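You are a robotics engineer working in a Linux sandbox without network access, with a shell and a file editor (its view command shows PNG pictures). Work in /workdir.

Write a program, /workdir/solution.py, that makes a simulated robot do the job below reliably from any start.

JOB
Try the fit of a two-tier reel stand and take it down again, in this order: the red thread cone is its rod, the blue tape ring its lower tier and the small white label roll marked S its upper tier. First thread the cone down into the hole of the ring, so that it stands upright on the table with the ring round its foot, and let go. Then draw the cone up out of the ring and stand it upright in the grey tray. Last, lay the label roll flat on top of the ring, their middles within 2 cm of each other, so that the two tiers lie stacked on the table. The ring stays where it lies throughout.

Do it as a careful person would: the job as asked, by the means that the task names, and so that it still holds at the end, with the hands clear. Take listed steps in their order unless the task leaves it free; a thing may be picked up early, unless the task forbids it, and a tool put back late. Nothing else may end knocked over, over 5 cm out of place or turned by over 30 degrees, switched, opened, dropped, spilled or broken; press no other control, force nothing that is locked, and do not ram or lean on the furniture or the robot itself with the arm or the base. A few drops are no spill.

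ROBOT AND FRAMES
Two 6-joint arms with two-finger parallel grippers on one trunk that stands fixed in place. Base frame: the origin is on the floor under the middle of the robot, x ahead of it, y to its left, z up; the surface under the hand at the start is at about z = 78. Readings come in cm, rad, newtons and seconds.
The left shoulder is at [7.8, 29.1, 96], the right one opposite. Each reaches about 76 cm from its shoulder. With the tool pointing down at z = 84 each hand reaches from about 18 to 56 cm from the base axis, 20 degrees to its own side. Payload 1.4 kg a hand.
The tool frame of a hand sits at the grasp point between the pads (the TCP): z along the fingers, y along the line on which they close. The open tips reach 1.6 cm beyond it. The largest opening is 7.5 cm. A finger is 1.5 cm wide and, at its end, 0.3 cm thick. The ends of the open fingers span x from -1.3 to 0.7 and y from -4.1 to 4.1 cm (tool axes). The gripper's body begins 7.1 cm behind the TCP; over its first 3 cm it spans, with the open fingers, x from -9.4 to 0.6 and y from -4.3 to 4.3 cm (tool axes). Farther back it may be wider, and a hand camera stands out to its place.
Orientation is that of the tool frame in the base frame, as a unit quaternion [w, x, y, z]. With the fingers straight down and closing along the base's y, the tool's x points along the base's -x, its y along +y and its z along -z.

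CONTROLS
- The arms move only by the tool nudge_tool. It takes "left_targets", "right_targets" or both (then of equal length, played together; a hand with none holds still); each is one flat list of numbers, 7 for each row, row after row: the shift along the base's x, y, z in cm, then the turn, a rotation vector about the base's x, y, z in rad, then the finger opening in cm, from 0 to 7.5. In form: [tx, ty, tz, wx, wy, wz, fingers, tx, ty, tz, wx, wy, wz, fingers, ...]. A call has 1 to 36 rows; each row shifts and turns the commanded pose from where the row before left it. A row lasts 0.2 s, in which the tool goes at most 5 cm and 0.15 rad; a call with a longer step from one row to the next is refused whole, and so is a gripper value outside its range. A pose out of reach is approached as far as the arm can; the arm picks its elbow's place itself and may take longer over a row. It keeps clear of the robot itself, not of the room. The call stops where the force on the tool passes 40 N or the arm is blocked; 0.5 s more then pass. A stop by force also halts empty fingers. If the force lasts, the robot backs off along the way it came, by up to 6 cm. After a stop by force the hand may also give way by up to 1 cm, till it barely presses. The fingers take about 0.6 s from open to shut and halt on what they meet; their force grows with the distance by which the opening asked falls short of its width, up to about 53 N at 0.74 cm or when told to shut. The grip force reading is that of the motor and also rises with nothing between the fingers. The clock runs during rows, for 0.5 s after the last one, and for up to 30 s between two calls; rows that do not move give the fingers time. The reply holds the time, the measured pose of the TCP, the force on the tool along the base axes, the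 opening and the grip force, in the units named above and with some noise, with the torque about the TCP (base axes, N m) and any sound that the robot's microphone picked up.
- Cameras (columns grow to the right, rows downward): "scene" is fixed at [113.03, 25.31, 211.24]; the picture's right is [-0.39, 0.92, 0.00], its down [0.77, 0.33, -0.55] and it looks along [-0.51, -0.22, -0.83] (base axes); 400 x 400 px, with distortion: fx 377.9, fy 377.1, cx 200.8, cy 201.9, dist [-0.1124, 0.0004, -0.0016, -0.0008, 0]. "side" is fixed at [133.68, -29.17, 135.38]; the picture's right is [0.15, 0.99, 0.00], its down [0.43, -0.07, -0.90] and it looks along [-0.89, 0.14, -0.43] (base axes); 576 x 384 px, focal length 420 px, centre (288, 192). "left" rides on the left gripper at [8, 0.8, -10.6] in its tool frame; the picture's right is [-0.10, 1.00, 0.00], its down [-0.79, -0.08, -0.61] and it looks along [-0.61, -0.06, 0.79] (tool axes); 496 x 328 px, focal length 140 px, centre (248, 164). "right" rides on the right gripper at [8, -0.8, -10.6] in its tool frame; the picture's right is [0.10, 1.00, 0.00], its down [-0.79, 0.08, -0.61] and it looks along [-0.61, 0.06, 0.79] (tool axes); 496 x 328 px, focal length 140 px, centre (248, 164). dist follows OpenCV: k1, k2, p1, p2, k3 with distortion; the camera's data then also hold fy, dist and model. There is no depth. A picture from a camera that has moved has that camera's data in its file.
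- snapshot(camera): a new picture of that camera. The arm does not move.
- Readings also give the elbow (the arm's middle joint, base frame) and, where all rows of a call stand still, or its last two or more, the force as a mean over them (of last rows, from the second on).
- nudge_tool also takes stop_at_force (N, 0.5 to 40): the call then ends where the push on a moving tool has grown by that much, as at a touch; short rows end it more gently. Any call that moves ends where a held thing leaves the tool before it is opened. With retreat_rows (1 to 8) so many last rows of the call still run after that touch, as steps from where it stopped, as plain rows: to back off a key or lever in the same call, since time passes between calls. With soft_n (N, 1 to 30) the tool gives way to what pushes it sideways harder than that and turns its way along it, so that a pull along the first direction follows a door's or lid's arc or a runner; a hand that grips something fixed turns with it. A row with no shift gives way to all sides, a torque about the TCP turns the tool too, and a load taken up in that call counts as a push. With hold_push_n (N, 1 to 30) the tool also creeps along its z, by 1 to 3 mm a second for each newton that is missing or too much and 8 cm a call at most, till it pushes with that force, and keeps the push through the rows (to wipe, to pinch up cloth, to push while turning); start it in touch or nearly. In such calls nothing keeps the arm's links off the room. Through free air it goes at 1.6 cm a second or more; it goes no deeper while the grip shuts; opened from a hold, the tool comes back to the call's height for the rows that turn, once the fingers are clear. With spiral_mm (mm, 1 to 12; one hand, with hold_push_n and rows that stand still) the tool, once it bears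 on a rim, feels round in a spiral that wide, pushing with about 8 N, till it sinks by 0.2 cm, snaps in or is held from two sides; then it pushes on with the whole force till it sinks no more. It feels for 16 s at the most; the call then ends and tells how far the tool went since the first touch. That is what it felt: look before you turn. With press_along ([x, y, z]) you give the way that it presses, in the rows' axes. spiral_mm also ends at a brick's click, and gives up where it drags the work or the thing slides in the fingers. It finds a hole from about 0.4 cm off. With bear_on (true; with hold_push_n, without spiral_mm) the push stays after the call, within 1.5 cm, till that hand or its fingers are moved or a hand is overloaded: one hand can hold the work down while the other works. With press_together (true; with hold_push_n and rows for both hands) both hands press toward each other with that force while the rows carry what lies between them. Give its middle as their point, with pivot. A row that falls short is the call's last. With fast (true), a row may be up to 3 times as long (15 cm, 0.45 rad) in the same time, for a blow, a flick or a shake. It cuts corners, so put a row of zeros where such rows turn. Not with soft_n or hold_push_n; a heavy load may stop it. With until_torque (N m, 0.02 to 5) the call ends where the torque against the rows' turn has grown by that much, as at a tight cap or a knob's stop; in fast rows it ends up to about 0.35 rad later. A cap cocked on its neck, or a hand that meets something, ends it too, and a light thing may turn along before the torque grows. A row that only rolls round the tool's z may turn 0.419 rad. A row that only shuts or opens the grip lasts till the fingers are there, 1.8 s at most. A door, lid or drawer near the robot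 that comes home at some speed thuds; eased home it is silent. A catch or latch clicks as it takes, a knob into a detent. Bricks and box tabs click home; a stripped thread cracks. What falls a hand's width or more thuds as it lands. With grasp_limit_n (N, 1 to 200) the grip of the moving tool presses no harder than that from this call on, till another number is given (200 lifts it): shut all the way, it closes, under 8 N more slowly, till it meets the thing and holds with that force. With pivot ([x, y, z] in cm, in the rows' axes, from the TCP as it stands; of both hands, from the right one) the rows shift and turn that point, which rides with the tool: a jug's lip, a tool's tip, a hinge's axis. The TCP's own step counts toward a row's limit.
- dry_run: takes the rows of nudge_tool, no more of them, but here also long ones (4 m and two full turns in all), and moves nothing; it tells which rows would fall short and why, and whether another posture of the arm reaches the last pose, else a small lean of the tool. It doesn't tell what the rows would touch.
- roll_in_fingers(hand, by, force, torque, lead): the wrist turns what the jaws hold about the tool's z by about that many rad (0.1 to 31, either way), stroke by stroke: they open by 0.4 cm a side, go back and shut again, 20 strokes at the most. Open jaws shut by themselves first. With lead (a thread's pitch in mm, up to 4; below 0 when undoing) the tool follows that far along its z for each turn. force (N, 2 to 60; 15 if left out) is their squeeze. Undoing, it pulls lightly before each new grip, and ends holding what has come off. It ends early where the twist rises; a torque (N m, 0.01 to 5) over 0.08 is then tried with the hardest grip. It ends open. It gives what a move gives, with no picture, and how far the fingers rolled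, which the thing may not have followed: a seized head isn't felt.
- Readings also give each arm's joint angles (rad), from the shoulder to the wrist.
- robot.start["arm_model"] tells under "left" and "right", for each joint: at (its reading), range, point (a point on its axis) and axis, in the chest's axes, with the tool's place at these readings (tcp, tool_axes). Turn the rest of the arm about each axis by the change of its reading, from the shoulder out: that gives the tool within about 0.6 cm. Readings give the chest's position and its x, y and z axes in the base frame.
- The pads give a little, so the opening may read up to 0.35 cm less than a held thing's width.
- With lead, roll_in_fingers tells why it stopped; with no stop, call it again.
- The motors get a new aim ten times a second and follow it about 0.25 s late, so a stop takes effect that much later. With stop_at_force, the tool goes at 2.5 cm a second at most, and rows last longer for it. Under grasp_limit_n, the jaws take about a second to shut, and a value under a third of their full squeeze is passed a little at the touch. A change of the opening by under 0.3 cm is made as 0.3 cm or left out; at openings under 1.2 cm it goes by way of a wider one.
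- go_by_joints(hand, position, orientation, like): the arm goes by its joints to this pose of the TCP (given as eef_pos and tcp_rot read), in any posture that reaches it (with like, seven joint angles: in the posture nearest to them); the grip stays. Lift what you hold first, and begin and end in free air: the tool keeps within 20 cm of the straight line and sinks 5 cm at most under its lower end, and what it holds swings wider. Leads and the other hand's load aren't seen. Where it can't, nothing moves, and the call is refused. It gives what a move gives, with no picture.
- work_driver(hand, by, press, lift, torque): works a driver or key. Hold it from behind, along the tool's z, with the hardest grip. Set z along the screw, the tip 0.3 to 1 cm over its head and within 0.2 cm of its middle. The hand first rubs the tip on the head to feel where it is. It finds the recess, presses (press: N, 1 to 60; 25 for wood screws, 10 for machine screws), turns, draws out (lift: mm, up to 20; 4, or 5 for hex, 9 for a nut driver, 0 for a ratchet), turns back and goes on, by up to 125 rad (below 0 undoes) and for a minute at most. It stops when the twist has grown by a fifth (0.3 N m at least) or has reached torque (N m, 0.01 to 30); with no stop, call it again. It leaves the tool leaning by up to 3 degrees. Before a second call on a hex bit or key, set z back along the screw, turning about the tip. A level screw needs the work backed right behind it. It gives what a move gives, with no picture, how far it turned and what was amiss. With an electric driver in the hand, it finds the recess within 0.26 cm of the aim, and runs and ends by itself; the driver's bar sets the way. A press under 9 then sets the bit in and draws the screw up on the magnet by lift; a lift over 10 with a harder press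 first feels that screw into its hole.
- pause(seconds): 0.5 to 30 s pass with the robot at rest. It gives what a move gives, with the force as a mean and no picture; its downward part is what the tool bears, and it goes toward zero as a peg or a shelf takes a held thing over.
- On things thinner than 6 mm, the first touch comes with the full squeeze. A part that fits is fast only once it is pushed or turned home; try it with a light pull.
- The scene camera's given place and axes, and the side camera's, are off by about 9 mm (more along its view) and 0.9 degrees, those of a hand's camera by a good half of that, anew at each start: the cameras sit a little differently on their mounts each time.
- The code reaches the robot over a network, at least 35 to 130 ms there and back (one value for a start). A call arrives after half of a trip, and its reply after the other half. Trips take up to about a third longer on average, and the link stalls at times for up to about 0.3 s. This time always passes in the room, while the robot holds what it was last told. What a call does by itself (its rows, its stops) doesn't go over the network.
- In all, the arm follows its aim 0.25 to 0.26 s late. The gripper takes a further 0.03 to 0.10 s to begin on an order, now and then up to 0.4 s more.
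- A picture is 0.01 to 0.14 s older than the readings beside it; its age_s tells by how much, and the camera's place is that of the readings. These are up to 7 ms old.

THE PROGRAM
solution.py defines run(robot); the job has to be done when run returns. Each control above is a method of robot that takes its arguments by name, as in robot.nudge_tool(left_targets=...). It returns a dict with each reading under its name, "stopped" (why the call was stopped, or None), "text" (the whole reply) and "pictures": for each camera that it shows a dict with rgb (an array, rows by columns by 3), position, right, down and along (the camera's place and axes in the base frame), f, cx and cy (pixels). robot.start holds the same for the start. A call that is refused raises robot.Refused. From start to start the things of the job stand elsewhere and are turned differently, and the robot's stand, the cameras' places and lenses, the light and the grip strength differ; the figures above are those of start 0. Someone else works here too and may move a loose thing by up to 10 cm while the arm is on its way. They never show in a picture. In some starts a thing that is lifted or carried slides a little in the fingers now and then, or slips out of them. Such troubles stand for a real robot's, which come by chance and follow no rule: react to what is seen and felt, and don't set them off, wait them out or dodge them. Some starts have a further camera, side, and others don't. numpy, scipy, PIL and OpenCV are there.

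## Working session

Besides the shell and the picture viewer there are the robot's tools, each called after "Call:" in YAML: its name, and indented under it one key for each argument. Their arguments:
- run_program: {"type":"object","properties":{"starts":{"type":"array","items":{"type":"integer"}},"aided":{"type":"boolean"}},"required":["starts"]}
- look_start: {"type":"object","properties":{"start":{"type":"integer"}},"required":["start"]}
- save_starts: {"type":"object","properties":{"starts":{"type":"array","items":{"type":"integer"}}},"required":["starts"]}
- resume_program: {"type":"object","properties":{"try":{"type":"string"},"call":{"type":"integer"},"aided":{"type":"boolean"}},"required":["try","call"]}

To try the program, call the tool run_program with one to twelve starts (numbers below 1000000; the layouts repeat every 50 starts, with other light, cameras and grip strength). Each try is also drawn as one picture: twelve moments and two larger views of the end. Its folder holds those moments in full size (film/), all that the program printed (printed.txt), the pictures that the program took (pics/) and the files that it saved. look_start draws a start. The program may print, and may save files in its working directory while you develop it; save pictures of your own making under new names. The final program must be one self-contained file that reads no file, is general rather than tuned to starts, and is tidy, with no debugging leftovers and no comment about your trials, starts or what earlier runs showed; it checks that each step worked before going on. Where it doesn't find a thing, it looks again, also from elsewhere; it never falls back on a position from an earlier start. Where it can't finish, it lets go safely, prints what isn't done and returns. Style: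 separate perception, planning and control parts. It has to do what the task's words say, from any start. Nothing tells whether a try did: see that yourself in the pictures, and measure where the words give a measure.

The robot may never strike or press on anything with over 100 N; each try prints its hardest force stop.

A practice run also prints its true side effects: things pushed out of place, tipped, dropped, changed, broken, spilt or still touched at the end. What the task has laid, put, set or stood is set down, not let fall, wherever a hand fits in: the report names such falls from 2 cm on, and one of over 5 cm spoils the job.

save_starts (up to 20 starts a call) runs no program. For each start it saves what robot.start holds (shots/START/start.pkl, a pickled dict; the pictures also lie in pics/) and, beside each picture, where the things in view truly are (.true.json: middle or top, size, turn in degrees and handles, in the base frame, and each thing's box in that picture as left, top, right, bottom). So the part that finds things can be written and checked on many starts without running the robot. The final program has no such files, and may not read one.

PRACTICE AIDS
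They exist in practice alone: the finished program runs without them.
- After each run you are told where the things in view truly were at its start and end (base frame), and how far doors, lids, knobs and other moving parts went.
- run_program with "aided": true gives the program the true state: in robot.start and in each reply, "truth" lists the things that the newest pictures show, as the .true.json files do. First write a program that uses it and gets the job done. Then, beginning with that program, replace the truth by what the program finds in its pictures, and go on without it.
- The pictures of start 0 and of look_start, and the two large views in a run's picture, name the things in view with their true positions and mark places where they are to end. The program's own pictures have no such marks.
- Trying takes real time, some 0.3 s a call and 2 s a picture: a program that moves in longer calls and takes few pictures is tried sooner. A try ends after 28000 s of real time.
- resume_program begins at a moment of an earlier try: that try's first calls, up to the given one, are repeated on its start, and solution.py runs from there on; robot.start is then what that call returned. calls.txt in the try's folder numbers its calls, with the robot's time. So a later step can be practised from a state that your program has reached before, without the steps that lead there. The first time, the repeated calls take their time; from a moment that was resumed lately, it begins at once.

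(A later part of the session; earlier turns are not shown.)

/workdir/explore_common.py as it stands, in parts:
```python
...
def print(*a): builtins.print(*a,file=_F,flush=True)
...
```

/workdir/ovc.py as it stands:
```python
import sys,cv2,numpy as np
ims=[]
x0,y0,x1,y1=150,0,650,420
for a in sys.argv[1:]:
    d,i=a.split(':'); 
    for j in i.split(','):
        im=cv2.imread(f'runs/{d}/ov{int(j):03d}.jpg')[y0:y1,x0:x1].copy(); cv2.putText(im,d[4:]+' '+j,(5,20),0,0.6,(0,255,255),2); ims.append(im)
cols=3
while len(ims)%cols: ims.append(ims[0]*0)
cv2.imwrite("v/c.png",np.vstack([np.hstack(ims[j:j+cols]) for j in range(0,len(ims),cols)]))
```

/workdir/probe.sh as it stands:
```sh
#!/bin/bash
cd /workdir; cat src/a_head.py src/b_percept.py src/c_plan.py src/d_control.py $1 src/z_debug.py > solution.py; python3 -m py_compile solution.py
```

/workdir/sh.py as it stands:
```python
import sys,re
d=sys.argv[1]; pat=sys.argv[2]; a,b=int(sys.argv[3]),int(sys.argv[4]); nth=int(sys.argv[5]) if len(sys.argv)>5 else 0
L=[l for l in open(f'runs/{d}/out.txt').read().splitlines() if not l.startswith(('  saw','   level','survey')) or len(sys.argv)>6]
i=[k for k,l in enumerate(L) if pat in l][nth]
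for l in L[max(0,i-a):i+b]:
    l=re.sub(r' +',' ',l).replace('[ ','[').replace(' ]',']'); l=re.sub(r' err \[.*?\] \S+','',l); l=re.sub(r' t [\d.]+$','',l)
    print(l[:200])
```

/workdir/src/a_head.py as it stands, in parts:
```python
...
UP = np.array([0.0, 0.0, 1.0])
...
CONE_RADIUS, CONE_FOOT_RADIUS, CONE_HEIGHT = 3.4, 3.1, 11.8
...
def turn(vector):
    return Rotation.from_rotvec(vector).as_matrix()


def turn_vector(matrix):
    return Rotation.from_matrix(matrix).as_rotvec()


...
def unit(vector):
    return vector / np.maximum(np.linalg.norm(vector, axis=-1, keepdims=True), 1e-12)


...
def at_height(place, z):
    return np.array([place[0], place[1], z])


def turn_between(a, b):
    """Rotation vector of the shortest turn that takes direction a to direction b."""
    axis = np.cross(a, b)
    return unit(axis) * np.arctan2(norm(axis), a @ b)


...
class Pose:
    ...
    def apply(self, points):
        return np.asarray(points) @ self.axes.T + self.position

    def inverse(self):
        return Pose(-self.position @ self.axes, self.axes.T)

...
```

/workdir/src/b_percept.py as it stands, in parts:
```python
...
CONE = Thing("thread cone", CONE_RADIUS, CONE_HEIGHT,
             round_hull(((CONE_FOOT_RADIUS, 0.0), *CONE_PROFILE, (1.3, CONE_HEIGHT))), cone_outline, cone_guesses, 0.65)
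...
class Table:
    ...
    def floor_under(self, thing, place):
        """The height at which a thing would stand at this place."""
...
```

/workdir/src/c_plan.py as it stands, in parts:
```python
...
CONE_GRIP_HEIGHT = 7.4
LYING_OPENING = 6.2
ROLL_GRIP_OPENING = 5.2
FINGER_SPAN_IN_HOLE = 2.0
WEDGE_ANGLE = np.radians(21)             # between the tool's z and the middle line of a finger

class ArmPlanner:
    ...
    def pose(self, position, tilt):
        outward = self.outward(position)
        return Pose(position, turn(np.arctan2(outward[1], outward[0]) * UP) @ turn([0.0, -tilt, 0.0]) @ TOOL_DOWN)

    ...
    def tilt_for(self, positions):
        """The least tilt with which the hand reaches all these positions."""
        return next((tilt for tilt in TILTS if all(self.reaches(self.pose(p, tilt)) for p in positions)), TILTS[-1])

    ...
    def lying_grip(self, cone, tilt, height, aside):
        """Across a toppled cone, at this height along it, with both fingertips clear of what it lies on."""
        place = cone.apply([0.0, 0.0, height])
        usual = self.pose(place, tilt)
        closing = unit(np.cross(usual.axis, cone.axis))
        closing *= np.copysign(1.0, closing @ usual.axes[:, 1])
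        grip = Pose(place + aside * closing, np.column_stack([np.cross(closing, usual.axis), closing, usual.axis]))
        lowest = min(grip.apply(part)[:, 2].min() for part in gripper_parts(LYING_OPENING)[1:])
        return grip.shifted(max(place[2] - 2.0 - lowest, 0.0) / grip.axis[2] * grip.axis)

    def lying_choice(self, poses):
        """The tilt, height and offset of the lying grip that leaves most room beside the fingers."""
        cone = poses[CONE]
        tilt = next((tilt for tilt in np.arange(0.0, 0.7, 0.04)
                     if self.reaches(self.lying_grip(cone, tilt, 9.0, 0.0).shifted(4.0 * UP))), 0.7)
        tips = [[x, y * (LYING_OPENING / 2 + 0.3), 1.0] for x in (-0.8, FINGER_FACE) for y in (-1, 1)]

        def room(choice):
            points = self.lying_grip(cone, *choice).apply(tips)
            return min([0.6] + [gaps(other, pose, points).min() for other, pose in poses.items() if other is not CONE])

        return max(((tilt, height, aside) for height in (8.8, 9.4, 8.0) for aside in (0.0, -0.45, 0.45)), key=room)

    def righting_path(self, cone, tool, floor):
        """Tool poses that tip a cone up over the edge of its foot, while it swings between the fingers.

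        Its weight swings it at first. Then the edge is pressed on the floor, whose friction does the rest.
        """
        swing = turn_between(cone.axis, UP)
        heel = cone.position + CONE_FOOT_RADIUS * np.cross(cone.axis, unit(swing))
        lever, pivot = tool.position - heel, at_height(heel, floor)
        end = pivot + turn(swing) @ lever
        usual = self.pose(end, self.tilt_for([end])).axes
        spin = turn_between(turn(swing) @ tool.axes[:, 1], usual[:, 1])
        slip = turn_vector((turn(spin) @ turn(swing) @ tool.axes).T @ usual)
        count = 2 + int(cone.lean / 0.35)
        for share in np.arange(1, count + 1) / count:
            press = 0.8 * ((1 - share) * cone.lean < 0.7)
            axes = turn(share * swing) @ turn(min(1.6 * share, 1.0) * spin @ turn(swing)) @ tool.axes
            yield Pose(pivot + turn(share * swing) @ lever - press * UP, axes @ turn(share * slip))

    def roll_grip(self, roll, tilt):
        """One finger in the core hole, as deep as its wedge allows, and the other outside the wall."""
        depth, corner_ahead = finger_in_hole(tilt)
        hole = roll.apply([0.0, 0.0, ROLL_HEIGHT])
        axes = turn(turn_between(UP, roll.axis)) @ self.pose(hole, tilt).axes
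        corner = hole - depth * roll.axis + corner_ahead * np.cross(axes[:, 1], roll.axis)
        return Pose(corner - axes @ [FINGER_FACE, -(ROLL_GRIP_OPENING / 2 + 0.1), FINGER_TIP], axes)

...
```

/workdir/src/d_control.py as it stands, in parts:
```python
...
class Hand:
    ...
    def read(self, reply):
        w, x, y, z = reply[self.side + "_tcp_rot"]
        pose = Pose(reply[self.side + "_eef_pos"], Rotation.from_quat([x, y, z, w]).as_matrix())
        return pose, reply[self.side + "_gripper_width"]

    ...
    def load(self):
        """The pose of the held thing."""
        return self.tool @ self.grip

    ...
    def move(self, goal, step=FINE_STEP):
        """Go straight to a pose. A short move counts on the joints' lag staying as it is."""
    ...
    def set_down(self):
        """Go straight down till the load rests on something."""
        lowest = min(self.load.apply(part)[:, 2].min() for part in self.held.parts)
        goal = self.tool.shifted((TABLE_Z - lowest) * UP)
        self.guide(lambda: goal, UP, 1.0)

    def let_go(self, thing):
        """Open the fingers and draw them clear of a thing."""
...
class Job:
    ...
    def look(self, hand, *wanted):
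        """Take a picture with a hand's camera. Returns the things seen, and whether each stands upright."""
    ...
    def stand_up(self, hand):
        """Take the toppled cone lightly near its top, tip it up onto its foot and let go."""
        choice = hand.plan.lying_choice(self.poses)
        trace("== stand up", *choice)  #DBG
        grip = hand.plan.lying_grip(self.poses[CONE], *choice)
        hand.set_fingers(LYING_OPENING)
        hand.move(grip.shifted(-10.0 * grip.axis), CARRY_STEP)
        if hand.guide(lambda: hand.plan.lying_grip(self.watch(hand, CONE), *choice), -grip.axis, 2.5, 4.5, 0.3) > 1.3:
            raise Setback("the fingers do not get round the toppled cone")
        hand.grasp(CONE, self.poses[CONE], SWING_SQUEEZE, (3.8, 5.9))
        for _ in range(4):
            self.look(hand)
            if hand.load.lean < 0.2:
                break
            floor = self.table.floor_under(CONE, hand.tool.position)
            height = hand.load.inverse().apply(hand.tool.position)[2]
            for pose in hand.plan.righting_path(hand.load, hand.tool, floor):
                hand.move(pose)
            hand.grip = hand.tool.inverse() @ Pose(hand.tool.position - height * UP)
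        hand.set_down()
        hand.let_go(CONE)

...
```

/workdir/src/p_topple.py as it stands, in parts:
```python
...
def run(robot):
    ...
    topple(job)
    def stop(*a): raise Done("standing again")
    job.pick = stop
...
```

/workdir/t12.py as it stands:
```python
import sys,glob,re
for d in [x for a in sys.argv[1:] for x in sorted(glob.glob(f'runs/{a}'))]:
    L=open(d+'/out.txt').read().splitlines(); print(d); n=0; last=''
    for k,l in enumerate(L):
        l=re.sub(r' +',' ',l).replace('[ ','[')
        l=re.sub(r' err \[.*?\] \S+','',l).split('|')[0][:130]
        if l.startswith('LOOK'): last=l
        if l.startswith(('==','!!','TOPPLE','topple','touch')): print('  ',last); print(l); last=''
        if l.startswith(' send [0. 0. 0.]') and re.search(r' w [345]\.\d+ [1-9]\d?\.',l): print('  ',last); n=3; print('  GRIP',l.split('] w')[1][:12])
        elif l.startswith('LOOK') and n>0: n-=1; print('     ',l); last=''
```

```bash
cd /workdir && cp -r src src_015 && python3 - <<'E'
import re
p='src/c_plan.py'; s=open(p).read()
s=s.replace('''LYING_OPENING = 6.2
''','''LYING_OPENING = 6.2
PINCH = np.array([-0.4, 0.0, 0.4])       # between the fingers, close to their tips, in the tool frame
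RIGHTING_STEP = 0.3                      # rad
''')
s=s.replace('''        grip = Pose(place + aside * closing, np.column_stack([np.cross(closing, usual.axis), closing, usual.axis]))
''','''        axes = np.column_stack([np.cross(closing, usual.axis), closing, usual.axis])
        grip = Pose(place + aside * closing - axes @ PINCH, axes)
''')
s=s.replace("for height in (8.8, 9.4, 8.0)","for height in (9.4, 9.9, 8.7)")
a=s.index("    def righting_path"); b=s.index("    def roll_grip")
s=s[:a]+'''    def righting_step(self, cone, tool, floor):
        """The next poses of the tool and of a cone that it tips up over the edge of its foot.

        The cone swings between the fingers, at first by its weight. Then the edge is pressed on the floor,
        whose friction does the rest.
        """
        swing = turn_between(cone.axis, UP)
        heel = cone.position + CONE_FOOT_RADIUS * np.cross(cone.axis, unit(swing))
        lever, pivot = tool.apply(PINCH) - heel, at_height(heel, floor)
        end = pivot + turn(swing) @ lever
        usual = self.pose(end, self.tilt_for([end])).axes
        spin = turn_between(turn(swing) @ tool.axes[:, 1], usual[:, 1])
        slip = turn_vector((turn(spin) @ turn(swing) @ tool.axes).T @ usual)
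        share = 1 / np.ceil(cone.lean / RIGHTING_STEP)
        tip = turn(share * swing)
        axes = tip @ turn(min(1.6 * share, 1.0) * spin @ turn(swing)) @ tool.axes @ turn(share * slip)
        press = 0.6 * ((1 - share) * cone.lean < 0.7)
        return (Pose(pivot + tip @ lever - press * UP - axes @ PINCH, axes),
                Pose(pivot + tip @ (cone.position - heel), tip @ cone.axes))

'''+s[b:]
open(p,'w').write(s)
p='src/d_control.py'; s=open(p).read()
a=s.index("        for _ in range(4):\n            self.look(hand)\n            if hand.load.lean"); b=s.index("        hand.set_down()\n        hand.let_go(CONE)")
s=s[:a]+'''        for _ in range(14):
            if CONE not in self.look(hand) or hand.load.lean < 0.2:
                break
            floor = self.table.floor_under(CONE, hand.load.position)
            tool, cone = hand.plan.righting_step(hand.load, hand.tool, floor)
            hand.move(tool)
            hand.grip = tool.inverse() @ cone
'''+s[b:]
open(p,'w').write(s)
E
cat src/p_topple.py | head -8; grep -n '"yaw"' -r shots/*/pics/*scene*.true.json 2>/dev/null | head -2; python3 - <<'E'
import json,glob
for n in range(30):
    f=glob.glob(f'/workdir/shots/{n}/**/*scene*.true.json',recursive=True)
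    if not f: continue
    T=json.load(open(f[0])); T=T if isinstance(T,list) else T.get('things',T)
    D={t['name']:t for t in T}
    print(n,[ (k.split()[-1],D[k].get('centre',D[k].get('top'))[:2]) for k in ('thread cone','masking tape','label roll','sorting tray') if k in D], D['thread cone']['yaw'])
E
```

```text
def topple(job, yaw=None):
    hand = job.left
    job.right.park()
    hand.calibrate()
    job.seek(hand, CONE, RING)
    yaw = np.radians(_TRUTH["thread cone"]["yaw"] + YAW) if yaw is None else yaw
    way = np.array([np.cos(yaw), np.sin(yaw), 0.0])
shots/0/pics/000_scene.true.json:1:{"time_s": 0.0, "things": [{"name": "thread cone", "centre": [36.8, 19.2, 83.9], "size": [6.8, 6.8, 11.8], "yaw": 40.0, "tilt": 0, "foot_top_z": [78.0, 89.8], "box": [261, 215, 280, 240]}, {"name": "olive table leaf", "top": [41.5, -8.0, 78.0], "size": [118.0, 25.6], "yaw": -90.0}, {"name": "label tray", "top": [51.5, 35.5, 78.4], "size": [19.4, 13.4], "yaw": 87.0}, {"name": "label roll", "centre": [48.6, -39.3, 80.9], "size": [8.9, 9.0, 5.8], "yaw": -61.0, "tilt": 0, "foot_top_z": [78.0, 83.8], "box": [115, 190, 139, 217]}, {"name": "masking tape", "centre": [40.5, 2.6, 79.2], "size": [11.2, 11.2, 2.5], "yaw": -90.0, "tilt": 0, "foot_top_z": [78.0, 80.5], "box": [214, 212, 242, 238]}, {"name": "sorting tray", "centre": [51.5, 35.5, 80.0], "size": [20.0, 14.0, 4.0], "yaw": 87.0, "tilt": 0, "foot_top_z": [78.0, 82.0], "box": [268, 249, 332, 307]}, {"name": "shirt back panel", "centre": [69.0, -14.1, 78.3], "corners": [[78.9, -37.7, 78.2], [78.5, 9.9, 78.3], [59.4, 14.8, 78.3], [60.0, -42.5, 78.2]], "top_z": 78.7, "own_corners": [[59.4, 14.8, 78.3], [60.0, -42.5, 78.2], [63.8, -40.6, 78.4], [71.1, 2.0, 78.5]], "lies_open": 0.57, "box": [93, 226, 240, 318]}]}
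shots/1/pics/000_scene.true.json:1:{"time_s": 0.0, "things": [{"name": "thread cone", "centre": [42.7, 18.3, 83.9], "size": [6.8, 6.8, 11.8], "yaw": 44.0, "tilt": 0, "foot_top_z": [78.0, 89.8], "box": [236, 212, 256, 240]}, {"name": "olive table leaf", "top": [51.5, -3.0, 78.0], "size": [118.0, 25.6], "yaw": -90.0}, {"name": "label tray", "top": [60.9, 36.9, 78.4], "size": [19.4, 13.4], "yaw": 18.0}, {"name": "label roll", "centre": [52.2, -19.4, 80.9], "size": [8.9, 9.0, 5.8], "yaw": -22.0, "tilt": 0, "foot_top_z": [78.0, 83.8], "box": [133, 170, 160, 200]}, {"name": "masking tape", "centre": [57.9, -1.6, 79.2], "size": [11.2, 11.2, 2.5], "yaw": -90.0, "tilt": 0, "foot_top_z": [78.0, 80.5], "box": [155, 211, 188, 243]}]}
0 [('cone', [36.8, 19.2]), ('tape', [40.5, 2.6]), ('roll', [48.6, -39.3]), ('tray', [51.5, 35.5])] 40.0
1 [('cone', [42.7, 18.3]), ('tape', [57.9, -1.6]), ('roll', [52.2, -19.4])] 44.0
2 [('cone', [48.9, 17.4]), ('tape', [48.6, 4.1]), ('roll', [43.0, -13.0]), ('tray', [54.7, 35.8])] -85.0
3 [('cone', [39.0, 13.6]), ('tape', [45.6, -2.6]), ('roll', [50.1, -21.3]), ('tray', [48.8, 31.8])] 15.0
4 [('cone', [53.4, 11.2]), ('tape', [54.5, -4.0]), ('roll', [58.9, -28.3]), ('tray', [59.1, 30.8])] 168.0
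5 [('cone', [46.3, 8.0]), ('tape', [61.1, 6.2]), ('roll', [52.7, -20.3]), ('tray', [57.7, 26.3])] -89.0
6 [('cone', [38.2, 8.0]), ('tape', [55.8, -7.1]), ('roll', [38.0, -23.8]), ('tray', [52.0, 13.4])] -129.0
7 [('cone', [46.1, -2.1]), ('tape', [60.3, -7.3]), ('roll', [45.3, -29.3]), ('tray', [48.4, 21.0])] 12.0
8 [('cone', [52.7, 6.1]), ('tape', [57.0, -7.6]), ('roll', [37.7, -25.5]), ('tray', [54.4, 26.7])] -104.0
9 [('cone', [36.3, 4.7]), ('tape', [55.8, -11.2]), ('roll', [48.3, -34.0]), ('tray', [55.8, 33.4])] -151.0
10 [('cone', [41.9, -0.9]), ('tape', [53.1, 2.9]), ('roll', [58.2, -24.6]), ('tray', [55.0, 31.9])] 107.0
11 [('cone', [35.5, 4.6]), ('tape', [52.2, -3.6]), ('roll', [44.2, -22.9]), ('tray', [52.4, 23.6])] -171.0
12 [('cone', [38.6, 12.2]), ('tape', [42.6, -3.4]), ('roll', [44.2, -37.5]), ('tray', [45.3, 30.8])] 132.0
13 [('cone', [45.4, 12.1]), ('tape', [58.8, -2.3]), ('roll', [48.2, -36.7]), ('tray', [62.2, 30.2])] 137.0
14 [('cone', [36.0, 16.3]), ('tape', [44.1, -6.3]), ('roll', [44.5, -28.6]), ('tray', [50.0, 17.0])] -87.0
15 [('cone', [40.2, -1.8]), ('tape', [56.0, -0.5]), ('roll', [53.0, -17.2]), ('tray', [55.3, 28.5])] 169.0
16 [('cone', [39.6, 14.6]), ('tape', [41.6, -4.0]), ('roll', [49.9, -30.3]), ('tray', [55.1, 34.6])] 16.0
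17 [('cone', [37.5, 4.2]), ('tape', [53.3, 3.0]), ('roll', [48.7, -21.8]), ('tray', [59.2, 37.3])] 78.0
18 [('cone', [36.7, 3.9]), ('tape', [49.0, 11.5]), ('roll', [54.6, -14.6]), ('tray', [58.8, 38.6])] 127.0
19 [('cone', [47.3, 20.5]), ('tape', [48.2, -0.8]), ('roll', [55.6, -36.9])] -175.0
20 [('cone', [33.2, 12.2]), ('tape', [42.5, -16.4]), ('roll', [47.2, -39.2]), ('tray', [50.0, 17.0])] -78.0
21 [('cone', [35.7, 19.6]), ('tape', [33.6, 5.3]), ('roll', [45.5, -8.4]), ('tray', [50.0, 27.0])] 30.0
22 [('cone', [41.5, 1.1]), ('tape', [56.7, -1.3]), ('roll', [46.0, -18.9]), ('tray', [51.4, 26.9])] 89.0
23 [('cone', [46.8, 13.2]), ('tape', [41.5, 0.1]), ('roll', [47.2, -17.6]), ('tray', [44.6, 33.9])] 49.0
24 [('cone', [38.4, 6.8]), ('tape', [51.9, -0.4]), ('roll', [52.1, -20.4]), ('tray', [48.2, 24.6])] 30.0
25 [('cone', [36.6, 11.8]), ('tape', [56.8, 1.9]), ('roll', [52.3, -11.7]), ('tray', [56.6, 31.0])] -148.0
26 [('cone', [35.4, 1.8]), ('tape', [43.8, -11.8]), ('roll', [51.1, -32.7]), ('tray', [40.5, 29.9])] -53.0
27 [('cone', [37.7, 3.1]), ('tape', [39.4, -11.5]), ('roll', [51.1, -29.3]), ('tray', [42.2, 20.2])] -54.0
28 [('cone', [38.4, -3.1]), ('tape', [45.6, -15.4]), ('roll', [40.3, -34.1]), ('tray', [49.4, 24.9])] -106.0
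29 [('cone', [57.8, 16.8]), ('tape', [49.7, -1.0]), ('roll', [42.5, -23.9]), ('tray', [56.1, 39.5])] 125.0
```

```bash
cd /workdir && sed -i 's/    def stop(\*a): raise Done("standing again")/    def stop(*a): raise Done("standing again")/' src/p_topple.py && ./probe.sh src/p_topple.py && echo built
```

```text
built
```

Call:
run_program:
  starts: [0,4,8,10,13,29]
  aided: true

```text
start 0: the program ran to its end; ended at 122 s after 114 calls; force stops 0; side effects: red cone tipped; red cone on the floor; red cone was dropped, not set down; thread cone was let fall 81 cm into its place; picture: runs/016_start0/film.png
truly, at the start (base frame, cm): thread cone middle [36.8, 19.2, 83.9], turned 40.0 degrees; olive table leaf top [41.5, -8.0, 78.0], turned -90.0 degrees; label tray top [51.5, 35.5, 78.4], turned 87.0 degrees; label roll middle [48.6, -39.3, 80.9], turned -61.0 degrees; masking tape middle [40.5, 2.6, 79.2], turned -90.0 degrees; sorting tray middle [51.5, 35.5, 80.0], turned 87.0 degrees; shirt back panel middle [69.0, -14.1, 78.3], its own corners [[59.4, 14.8, 78.3], [60.0, -42.5, 78.2], [63.8, -40.6, 78.4], [71.1, 2.0, 78.5]], 57% lying open
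truly, at the end (base frame, cm): olive table leaf top [41.5, -8.0, 78.0], turned -90.0 degrees; label tray top [51.5, 35.5, 78.4], turned 87.0 degrees; label roll middle [48.6, -39.3, 80.9], turned -61.0 degrees; masking tape middle [40.5, 2.6, 79.2], turned -90.0 degrees; sorting tray middle [51.5, 35.5, 80.0], turned 87.0 degrees
<run_path>.Failure: the thread cone was not found

start 4: the program ran to its end; ended at 297 s after 281 calls; force stops 0; side effects: red cone tipped; picture: runs/016_start4/film.png
truly, at the start (base frame, cm): thread cone middle [53.4, 11.2, 83.9], turned 168.0 degrees; olive table leaf top [51.5, -8.0, 78.0], turned -90.0 degrees; label tray top [59.1, 30.8, 78.4], turned -24.0 degrees; label roll middle [58.9, -28.3, 80.9], turned -136.0 degrees; masking tape middle [54.5, -4.0, 79.2], turned -90.0 degrees; sorting tray middle [59.1, 30.8, 80.0], turned -24.0 degrees
truly, at the end (base frame, cm): thread cone middle [45.2, 14.5, 80.8], turned -73.0 degrees; olive table leaf top [51.5, -8.0, 78.0], turned -90.0 degrees; label tray top [59.1, 30.8, 78.4], turned -24.0 degrees; label roll middle [58.9, -28.3, 80.9], turned -136.0 degrees; masking tape middle [54.5, -4.0, 79.2], turned -90.0 degrees; sorting tray middle [59.1, 30.8, 80.0], turned -24.0 degrees
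<run_path>.Failure: the thread cone could not be set down at the tape ring

start 8: the program ran to its end; ended at 73 s after 62 calls; force stops 0; side effects: none; picture: runs/016_start8/film.png
truly, at the start (base frame, cm): thread cone middle [52.7, 6.1, 83.9], turned -104.0 degrees; olive table leaf top [46.5, -13.0, 78.0], turned -90.0 degrees; label tray top [54.4, 26.7, 78.4], turned -106.0 degrees; label roll middle [37.7, -25.5, 80.9], turned -92.0 degrees; masking tape middle [57.0, -7.6, 79.2], turned -90.0 degrees; sorting tray middle [54.4, 26.7, 80.0], turned -106.0 degrees
truly, at the end (base frame, cm): thread cone middle [39.5, 9.9, 83.9], turned 13.0 degrees; olive table leaf top [46.5, -13.0, 78.0], turned -90.0 degrees; label tray top [54.4, 26.7, 78.4], turned -106.0 degrees; label roll middle [37.7, -25.5, 80.9], turned -92.0 degrees; masking tape middle [57.1, -7.8, 79.2], turned -90.0 degrees; sorting tray middle [54.4, 26.7, 80.0], turned -106.0 degrees
<run_path>.Done: standing again

start 10: the program ran to its end; ended at 66 s after 53 calls; force stops 0; side effects: none; picture: runs/016_start10/film.png
truly, at the start (base frame, cm): thread cone middle [41.9, -0.9, 83.9], turned 107.0 degrees; olive table leaf top [51.5, -8.0, 78.0], turned -90.0 degrees; label tray top [55.0, 31.9, 78.4], turned 28.0 degrees; label roll middle [58.2, -24.6, 80.9], turned 101.0 degrees; masking tape middle [53.1, 2.9, 79.2], turned -90.0 degrees; sorting tray middle [55.0, 31.9, 80.0], turned 28.0 degrees
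truly, at the end (base frame, cm): thread cone middle [43.1, -0.1, 83.9], turned 144.0 degrees; olive table leaf top [51.5, -8.0, 78.0], turned -90.0 degrees; label tray top [55.0, 31.9, 78.4], turned 28.0 degrees; label roll middle [58.2, -24.6, 80.9], turned 101.0 degrees; masking tape middle [53.1, 2.9, 79.2], turned -90.0 degrees; sorting tray middle [55.0, 31.9, 80.0], turned 28.0 degrees
<run_path>.Done: standing again

start 13: the program ran to its end; ended at 42 s after 41 calls; force stops 0; side effects: red cone on the floor; red cone was dropped, not set down; thread cone was let fall 77 cm into its place; picture: runs/016_start13/film.png
truly, at the start (base frame, cm): thread cone middle [45.4, 12.1, 83.9], turned 137.0 degrees; olive table leaf top [51.5, -13.0, 78.0], turned -90.0 degrees; label tray top [62.2, 30.2, 78.4], turned -174.0 degrees; label roll middle [48.2, -36.7, 80.9], turned 14.0 degrees; masking tape middle [58.8, -2.3, 79.2], turned -90.0 degrees; sorting tray middle [62.2, 30.2, 80.0], turned -174.0 degrees
truly, at the end (base frame, cm): olive table leaf top [51.5, -13.0, 78.0], turned -90.0 degrees; label tray top [62.2, 30.2, 78.4], turned -174.0 degrees; label roll middle [48.2, -36.7, 80.9], turned 14.0 degrees; masking tape middle [58.8, -2.3, 79.2], turned -90.0 degrees
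<run_path>.Failure: the thread cone was not found

start 29: the program ran to its end; ended at 309 s after 273 calls; force stops 0; side effects: red cone tipped; picture: runs/016_start29/film.png
truly, at the start (base frame, cm): thread cone middle [57.8, 16.8, 83.9], turned 125.0 degrees; olive table leaf top [51.5, -3.0, 78.0], turned -90.0 degrees; label tray top [56.1, 39.5, 78.4], turned -33.0 degrees; label roll middle [42.5, -23.9, 80.9], turned 126.0 degrees; masking tape middle [49.7, -1.0, 79.2], turned -90.0 degrees; sorting tray middle [56.1, 39.5, 80.0], turned -33.0 degrees
truly, at the end (base frame, cm): thread cone middle [51.1, 23.1, 80.8], turned 10.0 degrees; olive table leaf top [51.5, -3.0, 78.0], turned -90.0 degrees; label tray top [56.1, 39.5, 78.4], turned -33.0 degrees; label roll middle [42.5, -23.9, 80.9], turned 126.0 degrees; masking tape middle [49.7, -1.0, 79.2], turned -90.0 degrees; sorting tray middle [56.1, 39.5, 80.0], turned -33.0 degrees; looped cloth scrap middle [81.0, 33.7, 78.5]; bundle ticket middle [81.6, 37.0, 78.0], its own corners [[78.0, 38.5, 78.0], [79.1, 34.0, 78.0], [85.1, 35.4, 78.0], [84.1, 39.9, 78.0]], 100% lying open
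<run_path>.Failure: the thread cone could not be set down at the tape ring
```

```bash
cd /workdir; python3 t12.py 016_start0 016_start13 016_start10 | cut -c1-150 | head -60
```

```text
runs/016_start0
   LOOK 5 left tcp [24.64 24.74 98.25] cone [37.69 17.63 78. ] T[36.8, 19.2] z78.0 t0 
TOPPLE toward [0.77 0.64 0. ] outward [0.93 -0.36 0. ]
   LOOK 13 left tcp [27.85 21.68 98.18] cone [34.05 9.7 78. ] T[33.3, 11.7] z78.0 t0 
TOPPLE toward [0.77 0.64 0. ] outward [0.81 -0.59 0. ]
   LOOK 21 left tcp [25.71 16.21 98.33] cone [33.69 9.9 78. ] T[33.8, 11.8] z78.0 t0 
TOPPLE toward [0.77 0.64 0. ] outward [0.81 -0.59 0. ]
   LOOK 31 left tcp [25.69 18. 98.05] cone* [35.55 12.47 82.74] ax[45.8 33.1] T[41.3, 17.1] z75.6 t97 
== stand up 0.0 9.4 0.0
   LOOK 50 left tcp [43.69 18.68 80.76] cone* [36.65 13.24 81.74] ax[45.1 34.5] T[41.3, 17.1] z75.6 t97
  GRIP  5.02 7.2 t 
      LOOK 52 left tcp [43.62 18.66 80.69] cone* [36.55 13.34 81.62] ax[45.3 34.4] T[41.3, 17.2] z75.5 t97
      LOOK 54 left tcp [42.38 18.55 81.6 ] cone* [34.93 13.64 82.03] ax[47.8 31.4] T[39.9, 17.1] z75.9 t94
      LOOK 56 left tcp [41.45 18.05 82.42] cone* [33.64 13.78 81.67] ax[50.2 27.2] T[38.9, 16.7] z76.8 t86 
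runs/016_start13
   LOOK 5 left tcp [34.13 17.04 98.01] cone [45.17 11.47 78. ] T[45.4, 12.1] z78.0 t0 
TOPPLE toward [-0.73 0.68 0. ] outward [0.9 -0.43 0. ]
runs/016_start10
   LOOK 5 left tcp [33.79 7.46 97.82] cone [42.4 -2.96 78. ] T[41.9, -0.9] z78.0 t0 
TOPPLE toward [-0.29 0.96 0. ] outward [0.74 -0.67 0. ]
   LOOK 15 left tcp [32.97 7.71 97.93] cone* [41.82 1.4 82.23] ax[-9.3 56.2] T[40.9, 8.3] z76.0 t97 
== stand up 0.0 9.4 0.0
   LOOK 34 left tcp [40.21 11.53 80.96] cone* [41.32 1.93 81.67] ax[-6.7 56.5] T[40.9, 8.3] z76.0 t97
  GRIP  5.02 6.0 t 
      LOOK 36 left tcp [40.19 11.6 80.96] cone* [41.33 1.88 81.57] ax[-6.7 56.5] T[41.0, 8.3] z76.0 t97
      LOOK 38 left tcp [40.12 10.8 82.55] cone* [41.36 1.17 81.39] ax[-7.2 56.4] T[41.0, 7.4] z76.8 t83
      LOOK 40 left tcp [40.42 9.43 84.55] cone* [41.78 0.57 80.94] ax[-6.8 51.4] T[41.4, 6.3] z76.5 t63
```

```bash
cd /workdir && python3 t12.py 016_start4 016_start29 016_start8 | cut -c1-150 | grep -v '^ *$' | head -110
```

```text
runs/016_start4
   LOOK 5 left tcp [44.54 16.32 98.11] cone [53.49 10.15 78. ] T[53.4, 11.2] z78.0 t0 
TOPPLE toward [-0.98 0.21 0. ] outward [0.92 -0.39 0. ]
   LOOK 15 left tcp [40.1 15.37 97.98] cone* [50.09 11.34 81.47] ax[-53.4 20.2] T[44.8, 14.4] z76.2 t97 
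== stand up 0.0 9.4 0.0
   LOOK 36 left tcp [40.78 15.67 80.37] cone* [50.21 12.49 81.13] ax[-53.9 18.6] T[44.8, 14.4] z76.2 t97
  GRIP  5.03 6.7 t 
      LOOK 38 left tcp [40.82 15.69 80.36] 
      LOOK 43 left tcp [38.6 18.12 98.23] cone* [50.22 11.46 81.54] ax[-53.4 20.2] T[44.8, 14.4] z76.2 t97 
== stand up 0.0 9.4 0.0
      LOOK 46 left tcp [39.67 16.82 91.64] cone* [50.06 11.82 81.22] ax[-53.8 19.2] T[44.8, 14.4] z76.2 t97
   LOOK 62 left tcp [40.89 15.55 80.57] cone* [50.2 12.46 81.11] ax[-54. 18.4] T[44.8, 14.4] z76.2 t97
  GRIP  5.03 6.2 t 
      LOOK 64 left tcp [40.87 15.59 80.53] 
      LOOK 69 left tcp [38.81 18.15 98.3 ] cone* [50.21 11.48 81.59] ax[-53.5 20. ] T[44.8, 14.4] z76.2 t97 
== stand up 0.0 9.4 0.0
      LOOK 72 left tcp [39.85 16.62 91.77] cone* [50.08 11.78 81.26] ax[-53.9 19. ] T[44.8, 14.4] z76.2 t97
   LOOK 88 left tcp [40.91 15.45 80.68] cone* [50.11 12.27 81.16] ax[-53.9 18.5] T[44.8, 14.4] z76.2 t97
  GRIP  5.03 6.7 t 
      LOOK 90 left tcp [40.82 15.5 80.53] 
      LOOK 95 left tcp [38.86 17.98 98.2 ] cone* [50.19 11.52 81.66] ax[-53.5 20. ] T[44.8, 14.4] z76.2 t97 
== stand up 0.0 9.4 0.0
      LOOK 98 left tcp [40.04 16.58 91.68] cone* [50.05 11.79 81.27] ax[-53.9 19.1] T[44.8, 14.4] z76.2 t97
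   LOOK 114 left tcp [40.96 15.56 80.61] cone* [50.2 12.43 81.14] ax[-54. 18.4] T[44.8, 14.4] z76.2 t97
  GRIP  5.03 6.3 t 
      LOOK 116 left tcp [40.94 15.56 80.59] 
      LOOK 121 left tcp [39.15 18.06 98.32] cone* [50.18 11.52 81.62] ax[-53.5 20.1] T[44.8, 14.4] z76.2 t97 
== stand up 0.0 9.4 0.0
      LOOK 124 left tcp [40.19 16.69 91.85] cone* [50.09 11.75 81.29] ax[-53.8 19.2] T[44.8, 14.4] z76.2 t97
   LOOK 142 left tcp [40.6 15.64 80.13] cone* [50.19 12.43 81.07] ax[-54.1 18.3] T[44.8, 14.4] z76.2 t97
  GRIP  5.0 10.5 t 
      LOOK 144 left tcp [40.58 15.62 80.12] 
      LOOK 149 left tcp [39.25 18.15 98.37] cone* [50.16 11.49 81.65] ax[-53.5 20.1] T[44.8, 14.4] z76.2 t97 
== stand up 0.0 9.4 0.0
      LOOK 152 left tcp [40.28 16.74 92.03] cone* [50.11 11.72 81.25] ax[-53.8 19.1] T[44.8, 14.4] z76.2 t97
   LOOK 168 left tcp [41. 15.6 80.62] cone* [50.21 12.47 81.07] ax[-54.1 18.2] T[44.8, 14.4] z76.2 t97
  GRIP  5.03 6.3 t 
      LOOK 170 left tcp [40.83 15.69 80.28] 
      LOOK 175 left tcp [39.27 18.14 98.28] cone* [50.23 11.49 81.64] ax[-53.5 20. ] T[44.8, 14.4] z76.2 t97 
== stand up 0.0 9.4 0.0
      LOOK 178 left tcp [40.35 16.77 91.82] cone* [50.11 11.82 81.26] ax[-53.9 18.9] T[44.8, 14.4] z76.2 t97
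   LOOK 194 left tcp [41.06 15.57 80.67] cone* [50.19 12.5 81.14] ax[-54. 18.4] T[44.8, 14.4] z76.2 t97
  GRIP  5.03 6.5 t 
      LOOK 196 left tcp [40.94 15.67 80.51] 
      LOOK 201 left tcp [39.35 18.19 98.35] cone* [50.23 11.48 81.61] ax[-53.4 20.1] T[44.8, 14.4] z76.2 t97 
== stand up 0.0 9.4 0.0
      LOOK 204 left tcp [40.48 16.76 91.88] cone* [50.09 11.78 81.25] ax[-53.8 19.2] T[44.8, 14.4] z76.2 t97
   LOOK 220 left tcp [41.03 15.6 80.71] cone* [50.18 12.47 81.1 ] ax[-54. 18.5] T[44.8, 14.4] z76.2 t97
  GRIP  5.07 7.3 t 
      LOOK 222 left tcp [40.98 15.64 80.57] cone* [50.23 12.48 81.13] ax[-53.9 18.5] T[44.8, 14.4] z76.2 t97
      LOOK 224 left tcp [41.35 15.62 81.69] 
      LOOK 229 left tcp [39.89 18.06 98.38] cone* [50.64 11.62 81.7 ] ax[-53.4 20.1] T[45.2, 14.5] z76.2 t97 
== stand up 0.0 9.4 0.0
   LOOK 250 left tcp [41.46 15.72 80.68] cone* [50.67 12.57 81.16] ax[-54. 18.4] T[45.2, 14.5] z76.2 t97
  GRIP  5.03 6.1 t 
      LOOK 252 left tcp [41.43 15.75 80.62] 
      LOOK 257 left tcp [40.06 18.29 98.39] cone* [50.64 11.56 81.62] ax[-53.4 20.2] T[45.2, 14.5] z76.2 t97 
== stand up 0.0 9.4 0.0
      LOOK 260 left tcp [41.22 16.75 91.95] cone* [50.55 11.83 81.25] ax[-53.8 19.3] T[45.2, 14.5] z76.2 t97
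   LOOK 276 left tcp [41.45 15.67 80.69] cone* [50.63 12.6 81.12] ax[-54. 18.5] T[45.2, 14.5] z76.2 t97
  GRIP  5.03 6.9 t 
      LOOK 278 left tcp [41.43 15.76 80.6 ] 
runs/016_start29
   LOOK 5 left tcp [47.46 20.88 98.14] cone [57.81 16.98 78. ] T[57.8, 16.8] z78.0 t0 
TOPPLE toward [-0.57 0.82 0. ] outward [0.97 -0.24 0. ]
   LOOK 15 left tcp [44.77 21.37 98.01] cone* [55.33 19.2 81.45] ax[-44.4 35.8] T[50.9, 23.0] z76.0 t97 
== stand up 0.0 9.4 0.0
   LOOK 34 left tcp [47.89 25.71 80.98] cone* [55.39 19.43 81.41] ax[-43.9 36.5] T[50.9, 23.0] z76.0 t97
  GRIP  4.98 4.4 t 
      LOOK 36 left tcp [47.8 25.74 80.7 ] 
      LOOK 41 left tcp [43.12 23.4 98.57] cone* [55.62 19.53 81.46] ax[-45. 35.] T[51.1, 23.1] z76.2 t97 
== stand up 0.0 9.4 0.0
      LOOK 44 left tcp [46.33 26.94 91.8 ] cone* [55.65 20.13 81.28] ax[-44.6 35.7] T[51.1, 23.1] z76.2 t97
   LOOK 60 left tcp [48. 25.71 80.92] cone* [55.58 19.46 81.37] ax[-44.2 36.1] T[51.1, 23.1] z76.2 t97
  GRIP  4.98 6.6 t 
      LOOK 62 left tcp [47.9 25.71 80.77] 
      LOOK 67 left tcp [43.32 23.44 98.61] cone* [55.69 19.52 81.41] ax[-44.8 35.2] T[51.1, 23.2] z76.2 t97 
== stand up 0.0 9.4 0.0
      LOOK 70 left tcp [46.46 27.12 91.92] cone* [55.66 20.1 81.25] ax[-44.5 35.8] T[51.1, 23.2] z76.2 t97
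   LOOK 86 left tcp [48.13 25.7 81.06] cone* [55.59 19.46 81.29] ax[-44.2 36.2] T[51.1, 23.2] z76.2 t97
  GRIP  4.98 6.3 t 
      LOOK 88 left tcp [48. 25.69 80.89] 
      LOOK 93 left tcp [43.36 23.4 98.7 ] cone* [55.67 19.55 81.39] ax[-44.6 35.5] T[51.1, 23.2] z76.2 t97 
== stand up 0.0 9.4 0.0
      LOOK 96 left tcp [46.54 27.1 91.96] cone* [55.66 20.1 81.21] ax[-44.4 36.1] T[51.1, 23.2] z76.2 t97
   LOOK 112 left tcp [48.07 25.76 80.91] cone* [55.61 19.56 81.28] ax[-44.1 36.2] T[51.1, 23.2] z76.2 t97
  GRIP  5.0 6.5 t 1
      LOOK 114 left tcp [48.05 25.82 80.8 ] 
      LOOK 119 left tcp [43.39 23.53 98.95] cone* [55.7 19.56 81.39] ax[-44.8 35.3] T[51.1, 23.2] z76.2 t97 
== stand up 0.0 9.4 0.0
      LOOK 122 left tcp [46.45 27.05 92.24] cone* [55.66 20.04 81.22] ax[-44.3 36.1] T[51.1, 23.2] z76.2 t97
   LOOK 138 left tcp [48.03 25.84 80.8 ] cone* [55.61 19.6 81.27] ax[-44.1 36.3] T[51.1, 23.2] z76.2 t97
  GRIP  5.0 5.6 t 1
      LOOK 140 left tcp [47.93 25.81 80.65] 
      LOOK 145 left tcp [43.38 23.49 99.01] cone* [55.61 19.51 81.45] ax[-44.7 35.4] T[51.1, 23.2] z76.2 t97 
== stand up 0.0 9.4 0.0
      LOOK 148 left tcp [46.49 26.98 92.24] cone* [55.66 20.06 81.2 ] ax[-44.3 36.1] T[51.1, 23.2] z76.2 t97
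   LOOK 164 left tcp [47.89 25.75 80.71] cone* [55.59 19.47 81.28] ax[-44.1 36.3] T[51.1, 23.2] z76.2 t97
  GRIP  4.98 7.3 t 
      LOOK 166 left tcp [47.94 25.7 80.73] 
      LOOK 171 left tcp [43.41 23.42 99.02] cone* [55.66 19.54 81.44] ax[-45. 35.1] T[51.1, 23.1] z76.2 t97 
== stand up 0.0 9.4 0.0
      LOOK 174 left tcp [46.38 26.97 92.31] cone* [55.68 20.13 81.24] ax[-44.5 35.9] T[51.1, 23.1] z76.2 t97
   LOOK 190 left tcp [48.01 25.67 80.89] cone* [55.58 19.43 81.32] ax[-44.2 36.1] T[51.1, 23.1] z76.2 t97
  GRIP  5.0 5.3 t 2
      LOOK 192 left tcp [47.98 25.67 80.69] 
      LOOK 197 left tcp [43.28 23.42 99.08] cone* [55.71 19.51 81.41] ax[-44.7 35.4] T[51.1, 23.2] z76.2 t97 
== stand up 0.0 9.4 0.0
      LOOK 200 left tcp [46.5 26.96 92.24] cone* [55.66 20.06 81.21] ax[-44.4 36. ] T[51.1, 23.2] z76.2 t97
   LOOK 216 left tcp [48.1 25.71 80.88] cone* [55.64 19.53 81.29] ax[-44.2 36.2] T[51.1, 23.2] z76.2 t97
```

```bash
cd /workdir && python3 sh.py 016_start0 'LOOK 52 ' 0 60 | cut -c1-170 | head -48; python3 ovc.py 016_start4:36,38 016_start29:36 016_start0:56,58,60
```

```text
LOOK 52 left tcp [43.62 18.66 80.69] cone* [36.55 13.34 81.62] ax[45.3 34.4] T[41.3, 17.2] z75.5 t97
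 send [-0.79 -0.42 2.] moved [-1.25 -0.14 0.88] lead [0.15 0.3 0.66] F [4.6, -1.3, -2.2] w 5.02 7.8
LOOK 54 left tcp [42.38 18.55 81.6] cone* [34.93 13.64 82.03] ax[47.8 31.4] T[39.9, 17.1] z75.9 t94
 send [-0.89 -0.44 1.48] moved [-0.93 -0.52 1.4] lead [0.2 0.38 0.74] F [3.7, 0.1, -4.4] w 5.02 7.2
LOOK 56 left tcp [41.45 18.05 82.42] cone* [33.64 13.78 81.67] ax[50.2 27.2] T[38.9, 16.7] z76.8 t86 | ring [40.87 2.47 78.] T[40.5, 2.6] z78.0 t0
 send [-1.32 -0.58 1.88] moved [-1.27 -0.5 1.82] lead [0.15 0.31 0.81] F [1.3, 0.4, -2.0] w 5.02 7.7
LOOK 58 left tcp [40.18 17.6 84.25] cone* [32.05 14.48 82.41] ax[52.6 19.7] T[37.7, 16.5] z77.9 t79 | ring [40.8 2.61 78.] T[40.5, 2.6] z78.0 t0
 send [-1.49 -0.46 0.73] moved [-1.23 -0.5 0.77] lead [-0.12 0.35 0.77] F [3.3, -1.2, -3.4] w 5.02 7.9
LOOK 60 left tcp [38.94 17.14 85.04] cone* [30.6 15.38 82.41] ax[53.9 10.9] T[36.5, 16.4] z78.1 t74
 send [-1.6 -0.25 0.42] moved [-1.52 -0.12 0.39] lead [-0.2 0.21 0.8] F [2.7, 0.7, -2.1] w 5.02 7.7
LOOK 62 left tcp [37.4 17.05 85.46] cone* [29.13 16.7 82.18] ax[53.5 1.8] T[35.0, 17.0] z78.0 t70
 send [-1.64 -0.01 0.37] moved [-1.73 -0.24 0.58] lead [-0.11 0.44 0.6] F [5.2, 0.7, -2.4] w 5.02 7.6
LOOK 64 left tcp [35.62 16.85 86.03] cone* [27.57 17.78 82.36] ax[52.2 -6.4] T[33.3, 17.3] z78.3 t68
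 send [-2.09 0.29 0.33] moved [-1.88 0.13 0.39] lead [-0.32 0.61 0.54] F [4.1, 0.4, -3.1] w 5.02 7.8
LOOK 66 left tcp [33.72 17.05 86.41] cone* [26.04 19.22 82.51] ax[49.8 -14.3] T[31.5, 18.0] z78.5 t66
 send [-2.02 0.59 0.05] moved [-2.06 0.49 0.2] lead [-0.28 0.71 0.39] F [3.7, 0.0, -0.5] w 5.02 7.4
LOOK 68 left tcp [31.63 17.56 86.6] cone* [24.27 20.63 82.64] ax[47.7 -20.] T[29.6, 18.9] z78.6 t66
 send [-1.95 0.81 -0.1] moved [-1.85 0.64 0.] lead [-0.38 0.88 0.28] F [3.2, 0.0, -3.1] w 5.02 8.1
LOOK 70 left tcp [29.77 18.26 86.6] cone* [22.76 21.75 82.38] ax[45.4 -22.6] T[27.8, 19.8] z78.5 t64
 send [-1.87 0.91 -0.01] moved [-1.92 1.05 -0.08] lead [-0.33 0.74 0.35] F [-0.2, 1.4, -4.0] w 5.02 8.1
LOOK 72 left tcp [27.78 19.32 86.51] cone* [21.9 22.56 80.62] ax[37.3 -20.5] T[26.1, 20.9] z77.5 t50
 send [-2.13 1.13 0.21] moved [-2.11 1.01 0.37] lead [-0.35 0.86 0.19] F [3.0, 0.0, -3.7] w 5.02 7.3
LOOK 74 left tcp [25.61 20.38 86.91] cone* [19.77 23.76 81.05] ax[37.2 -21.5] T[24.0, 22.1] z77.9 t50
 send [-2.12 1.2 -0.18] moved [-0.76 0.47 -0.12] lead [-1.71 1.59 0.13] F [3.0, 0.3, -0.1] w 5.02 7.3
LOOK 76 left tcp [24.83 20.89 86.79] cone* [19.07 24.26 80.9] ax[36.3 -21.4] T[23.2, 22.6] z77.9 t50
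 send [-2.05 1.18 -0.12] moved [0.02 -0.04 -0.] lead [-1.8 1.8 0.01] F [2.8, 0.8, -1.3] w 5.02 7.6
LOOK 78 left tcp [24.82 20.89 86.78] cone* [18.98 24.3 80.93] ax[37.1 -21.7] T[23.2, 22.6] z77.9 t50
 send [-2.11 1.21 -0.06] moved [0.02 -0.04 -0.] lead [-1.8 1.8 -0.04] F [2.7, 0.1, -0.9] w 5.02 7.5
guide to_go 0.03 aside 0.0 stall 0.0
 send [0. 0. 0.] moved [0.01 -0.02 0.04] lead [-1.8 1.8 -0.08] F [2.5, -0.2, -0.5] w 7.5 0.0 {'heard': 'thud'}
 send [-1.91 0.97 4.52] moved [0. 0. 0.] lead [-1.8 1.8 1.8] F [2.3, 0.5, -0.1] w 7.5 0.1
 send [-3.6 1.75 4.] moved [0. 0. 0.] lead [-1.8 1.8 1.8] F [2.0, 0.9, -0.1] w 7.5 0.1
 send [-0.9 -0.49 9.38] moved [-0.01 0. 0.] lead [-1.8 1.31 1.8] F [3.9, 0.9, -0.7] w 7.5 0.1
 send [-14.13 6.58 9.38] moved [0. 0. 0.] lead [-1.8 1.8 1.8] F [2.6, 0.0, -0.9] w 7.5 0.1
LOOK 85 left tcp [24.8 20.86 86.83] 
LOOK 88 left tcp [24.8 20.86 86.83] ring [41.55 2.27 78.] T[40.5, 2.6] z78.0 t0
 send [-0.9 -0.49 9.37] moved [0.04 -0.03 -0.01] lead [-1.8 1.34 1.8] F [2.4, 0.0, -0.7] w 7.5 0.0
 send [14.97 7.82 15.38] moved [14.92 7.58 15.49] lead [-1.75 1.58 1.69] F [-4.4, 0.1, -3.3] w 7.5 0.1
LOOK 93 left tcp [39.75 28.44 102.28] ring [42.07 3.65 78.] T[40.5, 2.6] z78.0 t0
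 send [-3.17 -13.95 0.03] moved [-3.03 -13.37 -0.08] lead [-1.8 1. 1.8] F [-4.9, 2.4, -2.9] w 7.5 0.0
LOOK 97 left tcp [36.69 15.09 102.2] ring [41.39 2.33 78.] T[40.5, 2.6] z78.0 t0
 send [-0.07 27.82 -0.] moved [-0.31 27.1 0.1] lead [-1.56 1.72 1.7] F [-2.8, -2.0, -2.7] w 7.5 0.2
LOOK 101 left tcp [36.39 42.18 102.29] 
 send [-8.94 -38.98 0.] moved [-8.58 -38.47 0.1] lead [-1.8 1.21 1.6] F [-2.0, 3.5, -2.3] w 7.5 0.0
LOOK 105 left tcp [27.76 3.75 102.38] ring [40.5 1.9 78.] T[40.5, 2.6] z78.0 t0
 send [-0.06 50.1 0.02] moved [0.04 49.42 -0.3] lead [-1.8 1.8 1.8] F [-2.9, -3.3, -4.5] w 7.5 0.2
LOOK 109 left tcp [27.82 53.2 102.11] 
LOOK 112 left tcp [27.78 53.23 102.11] 
```

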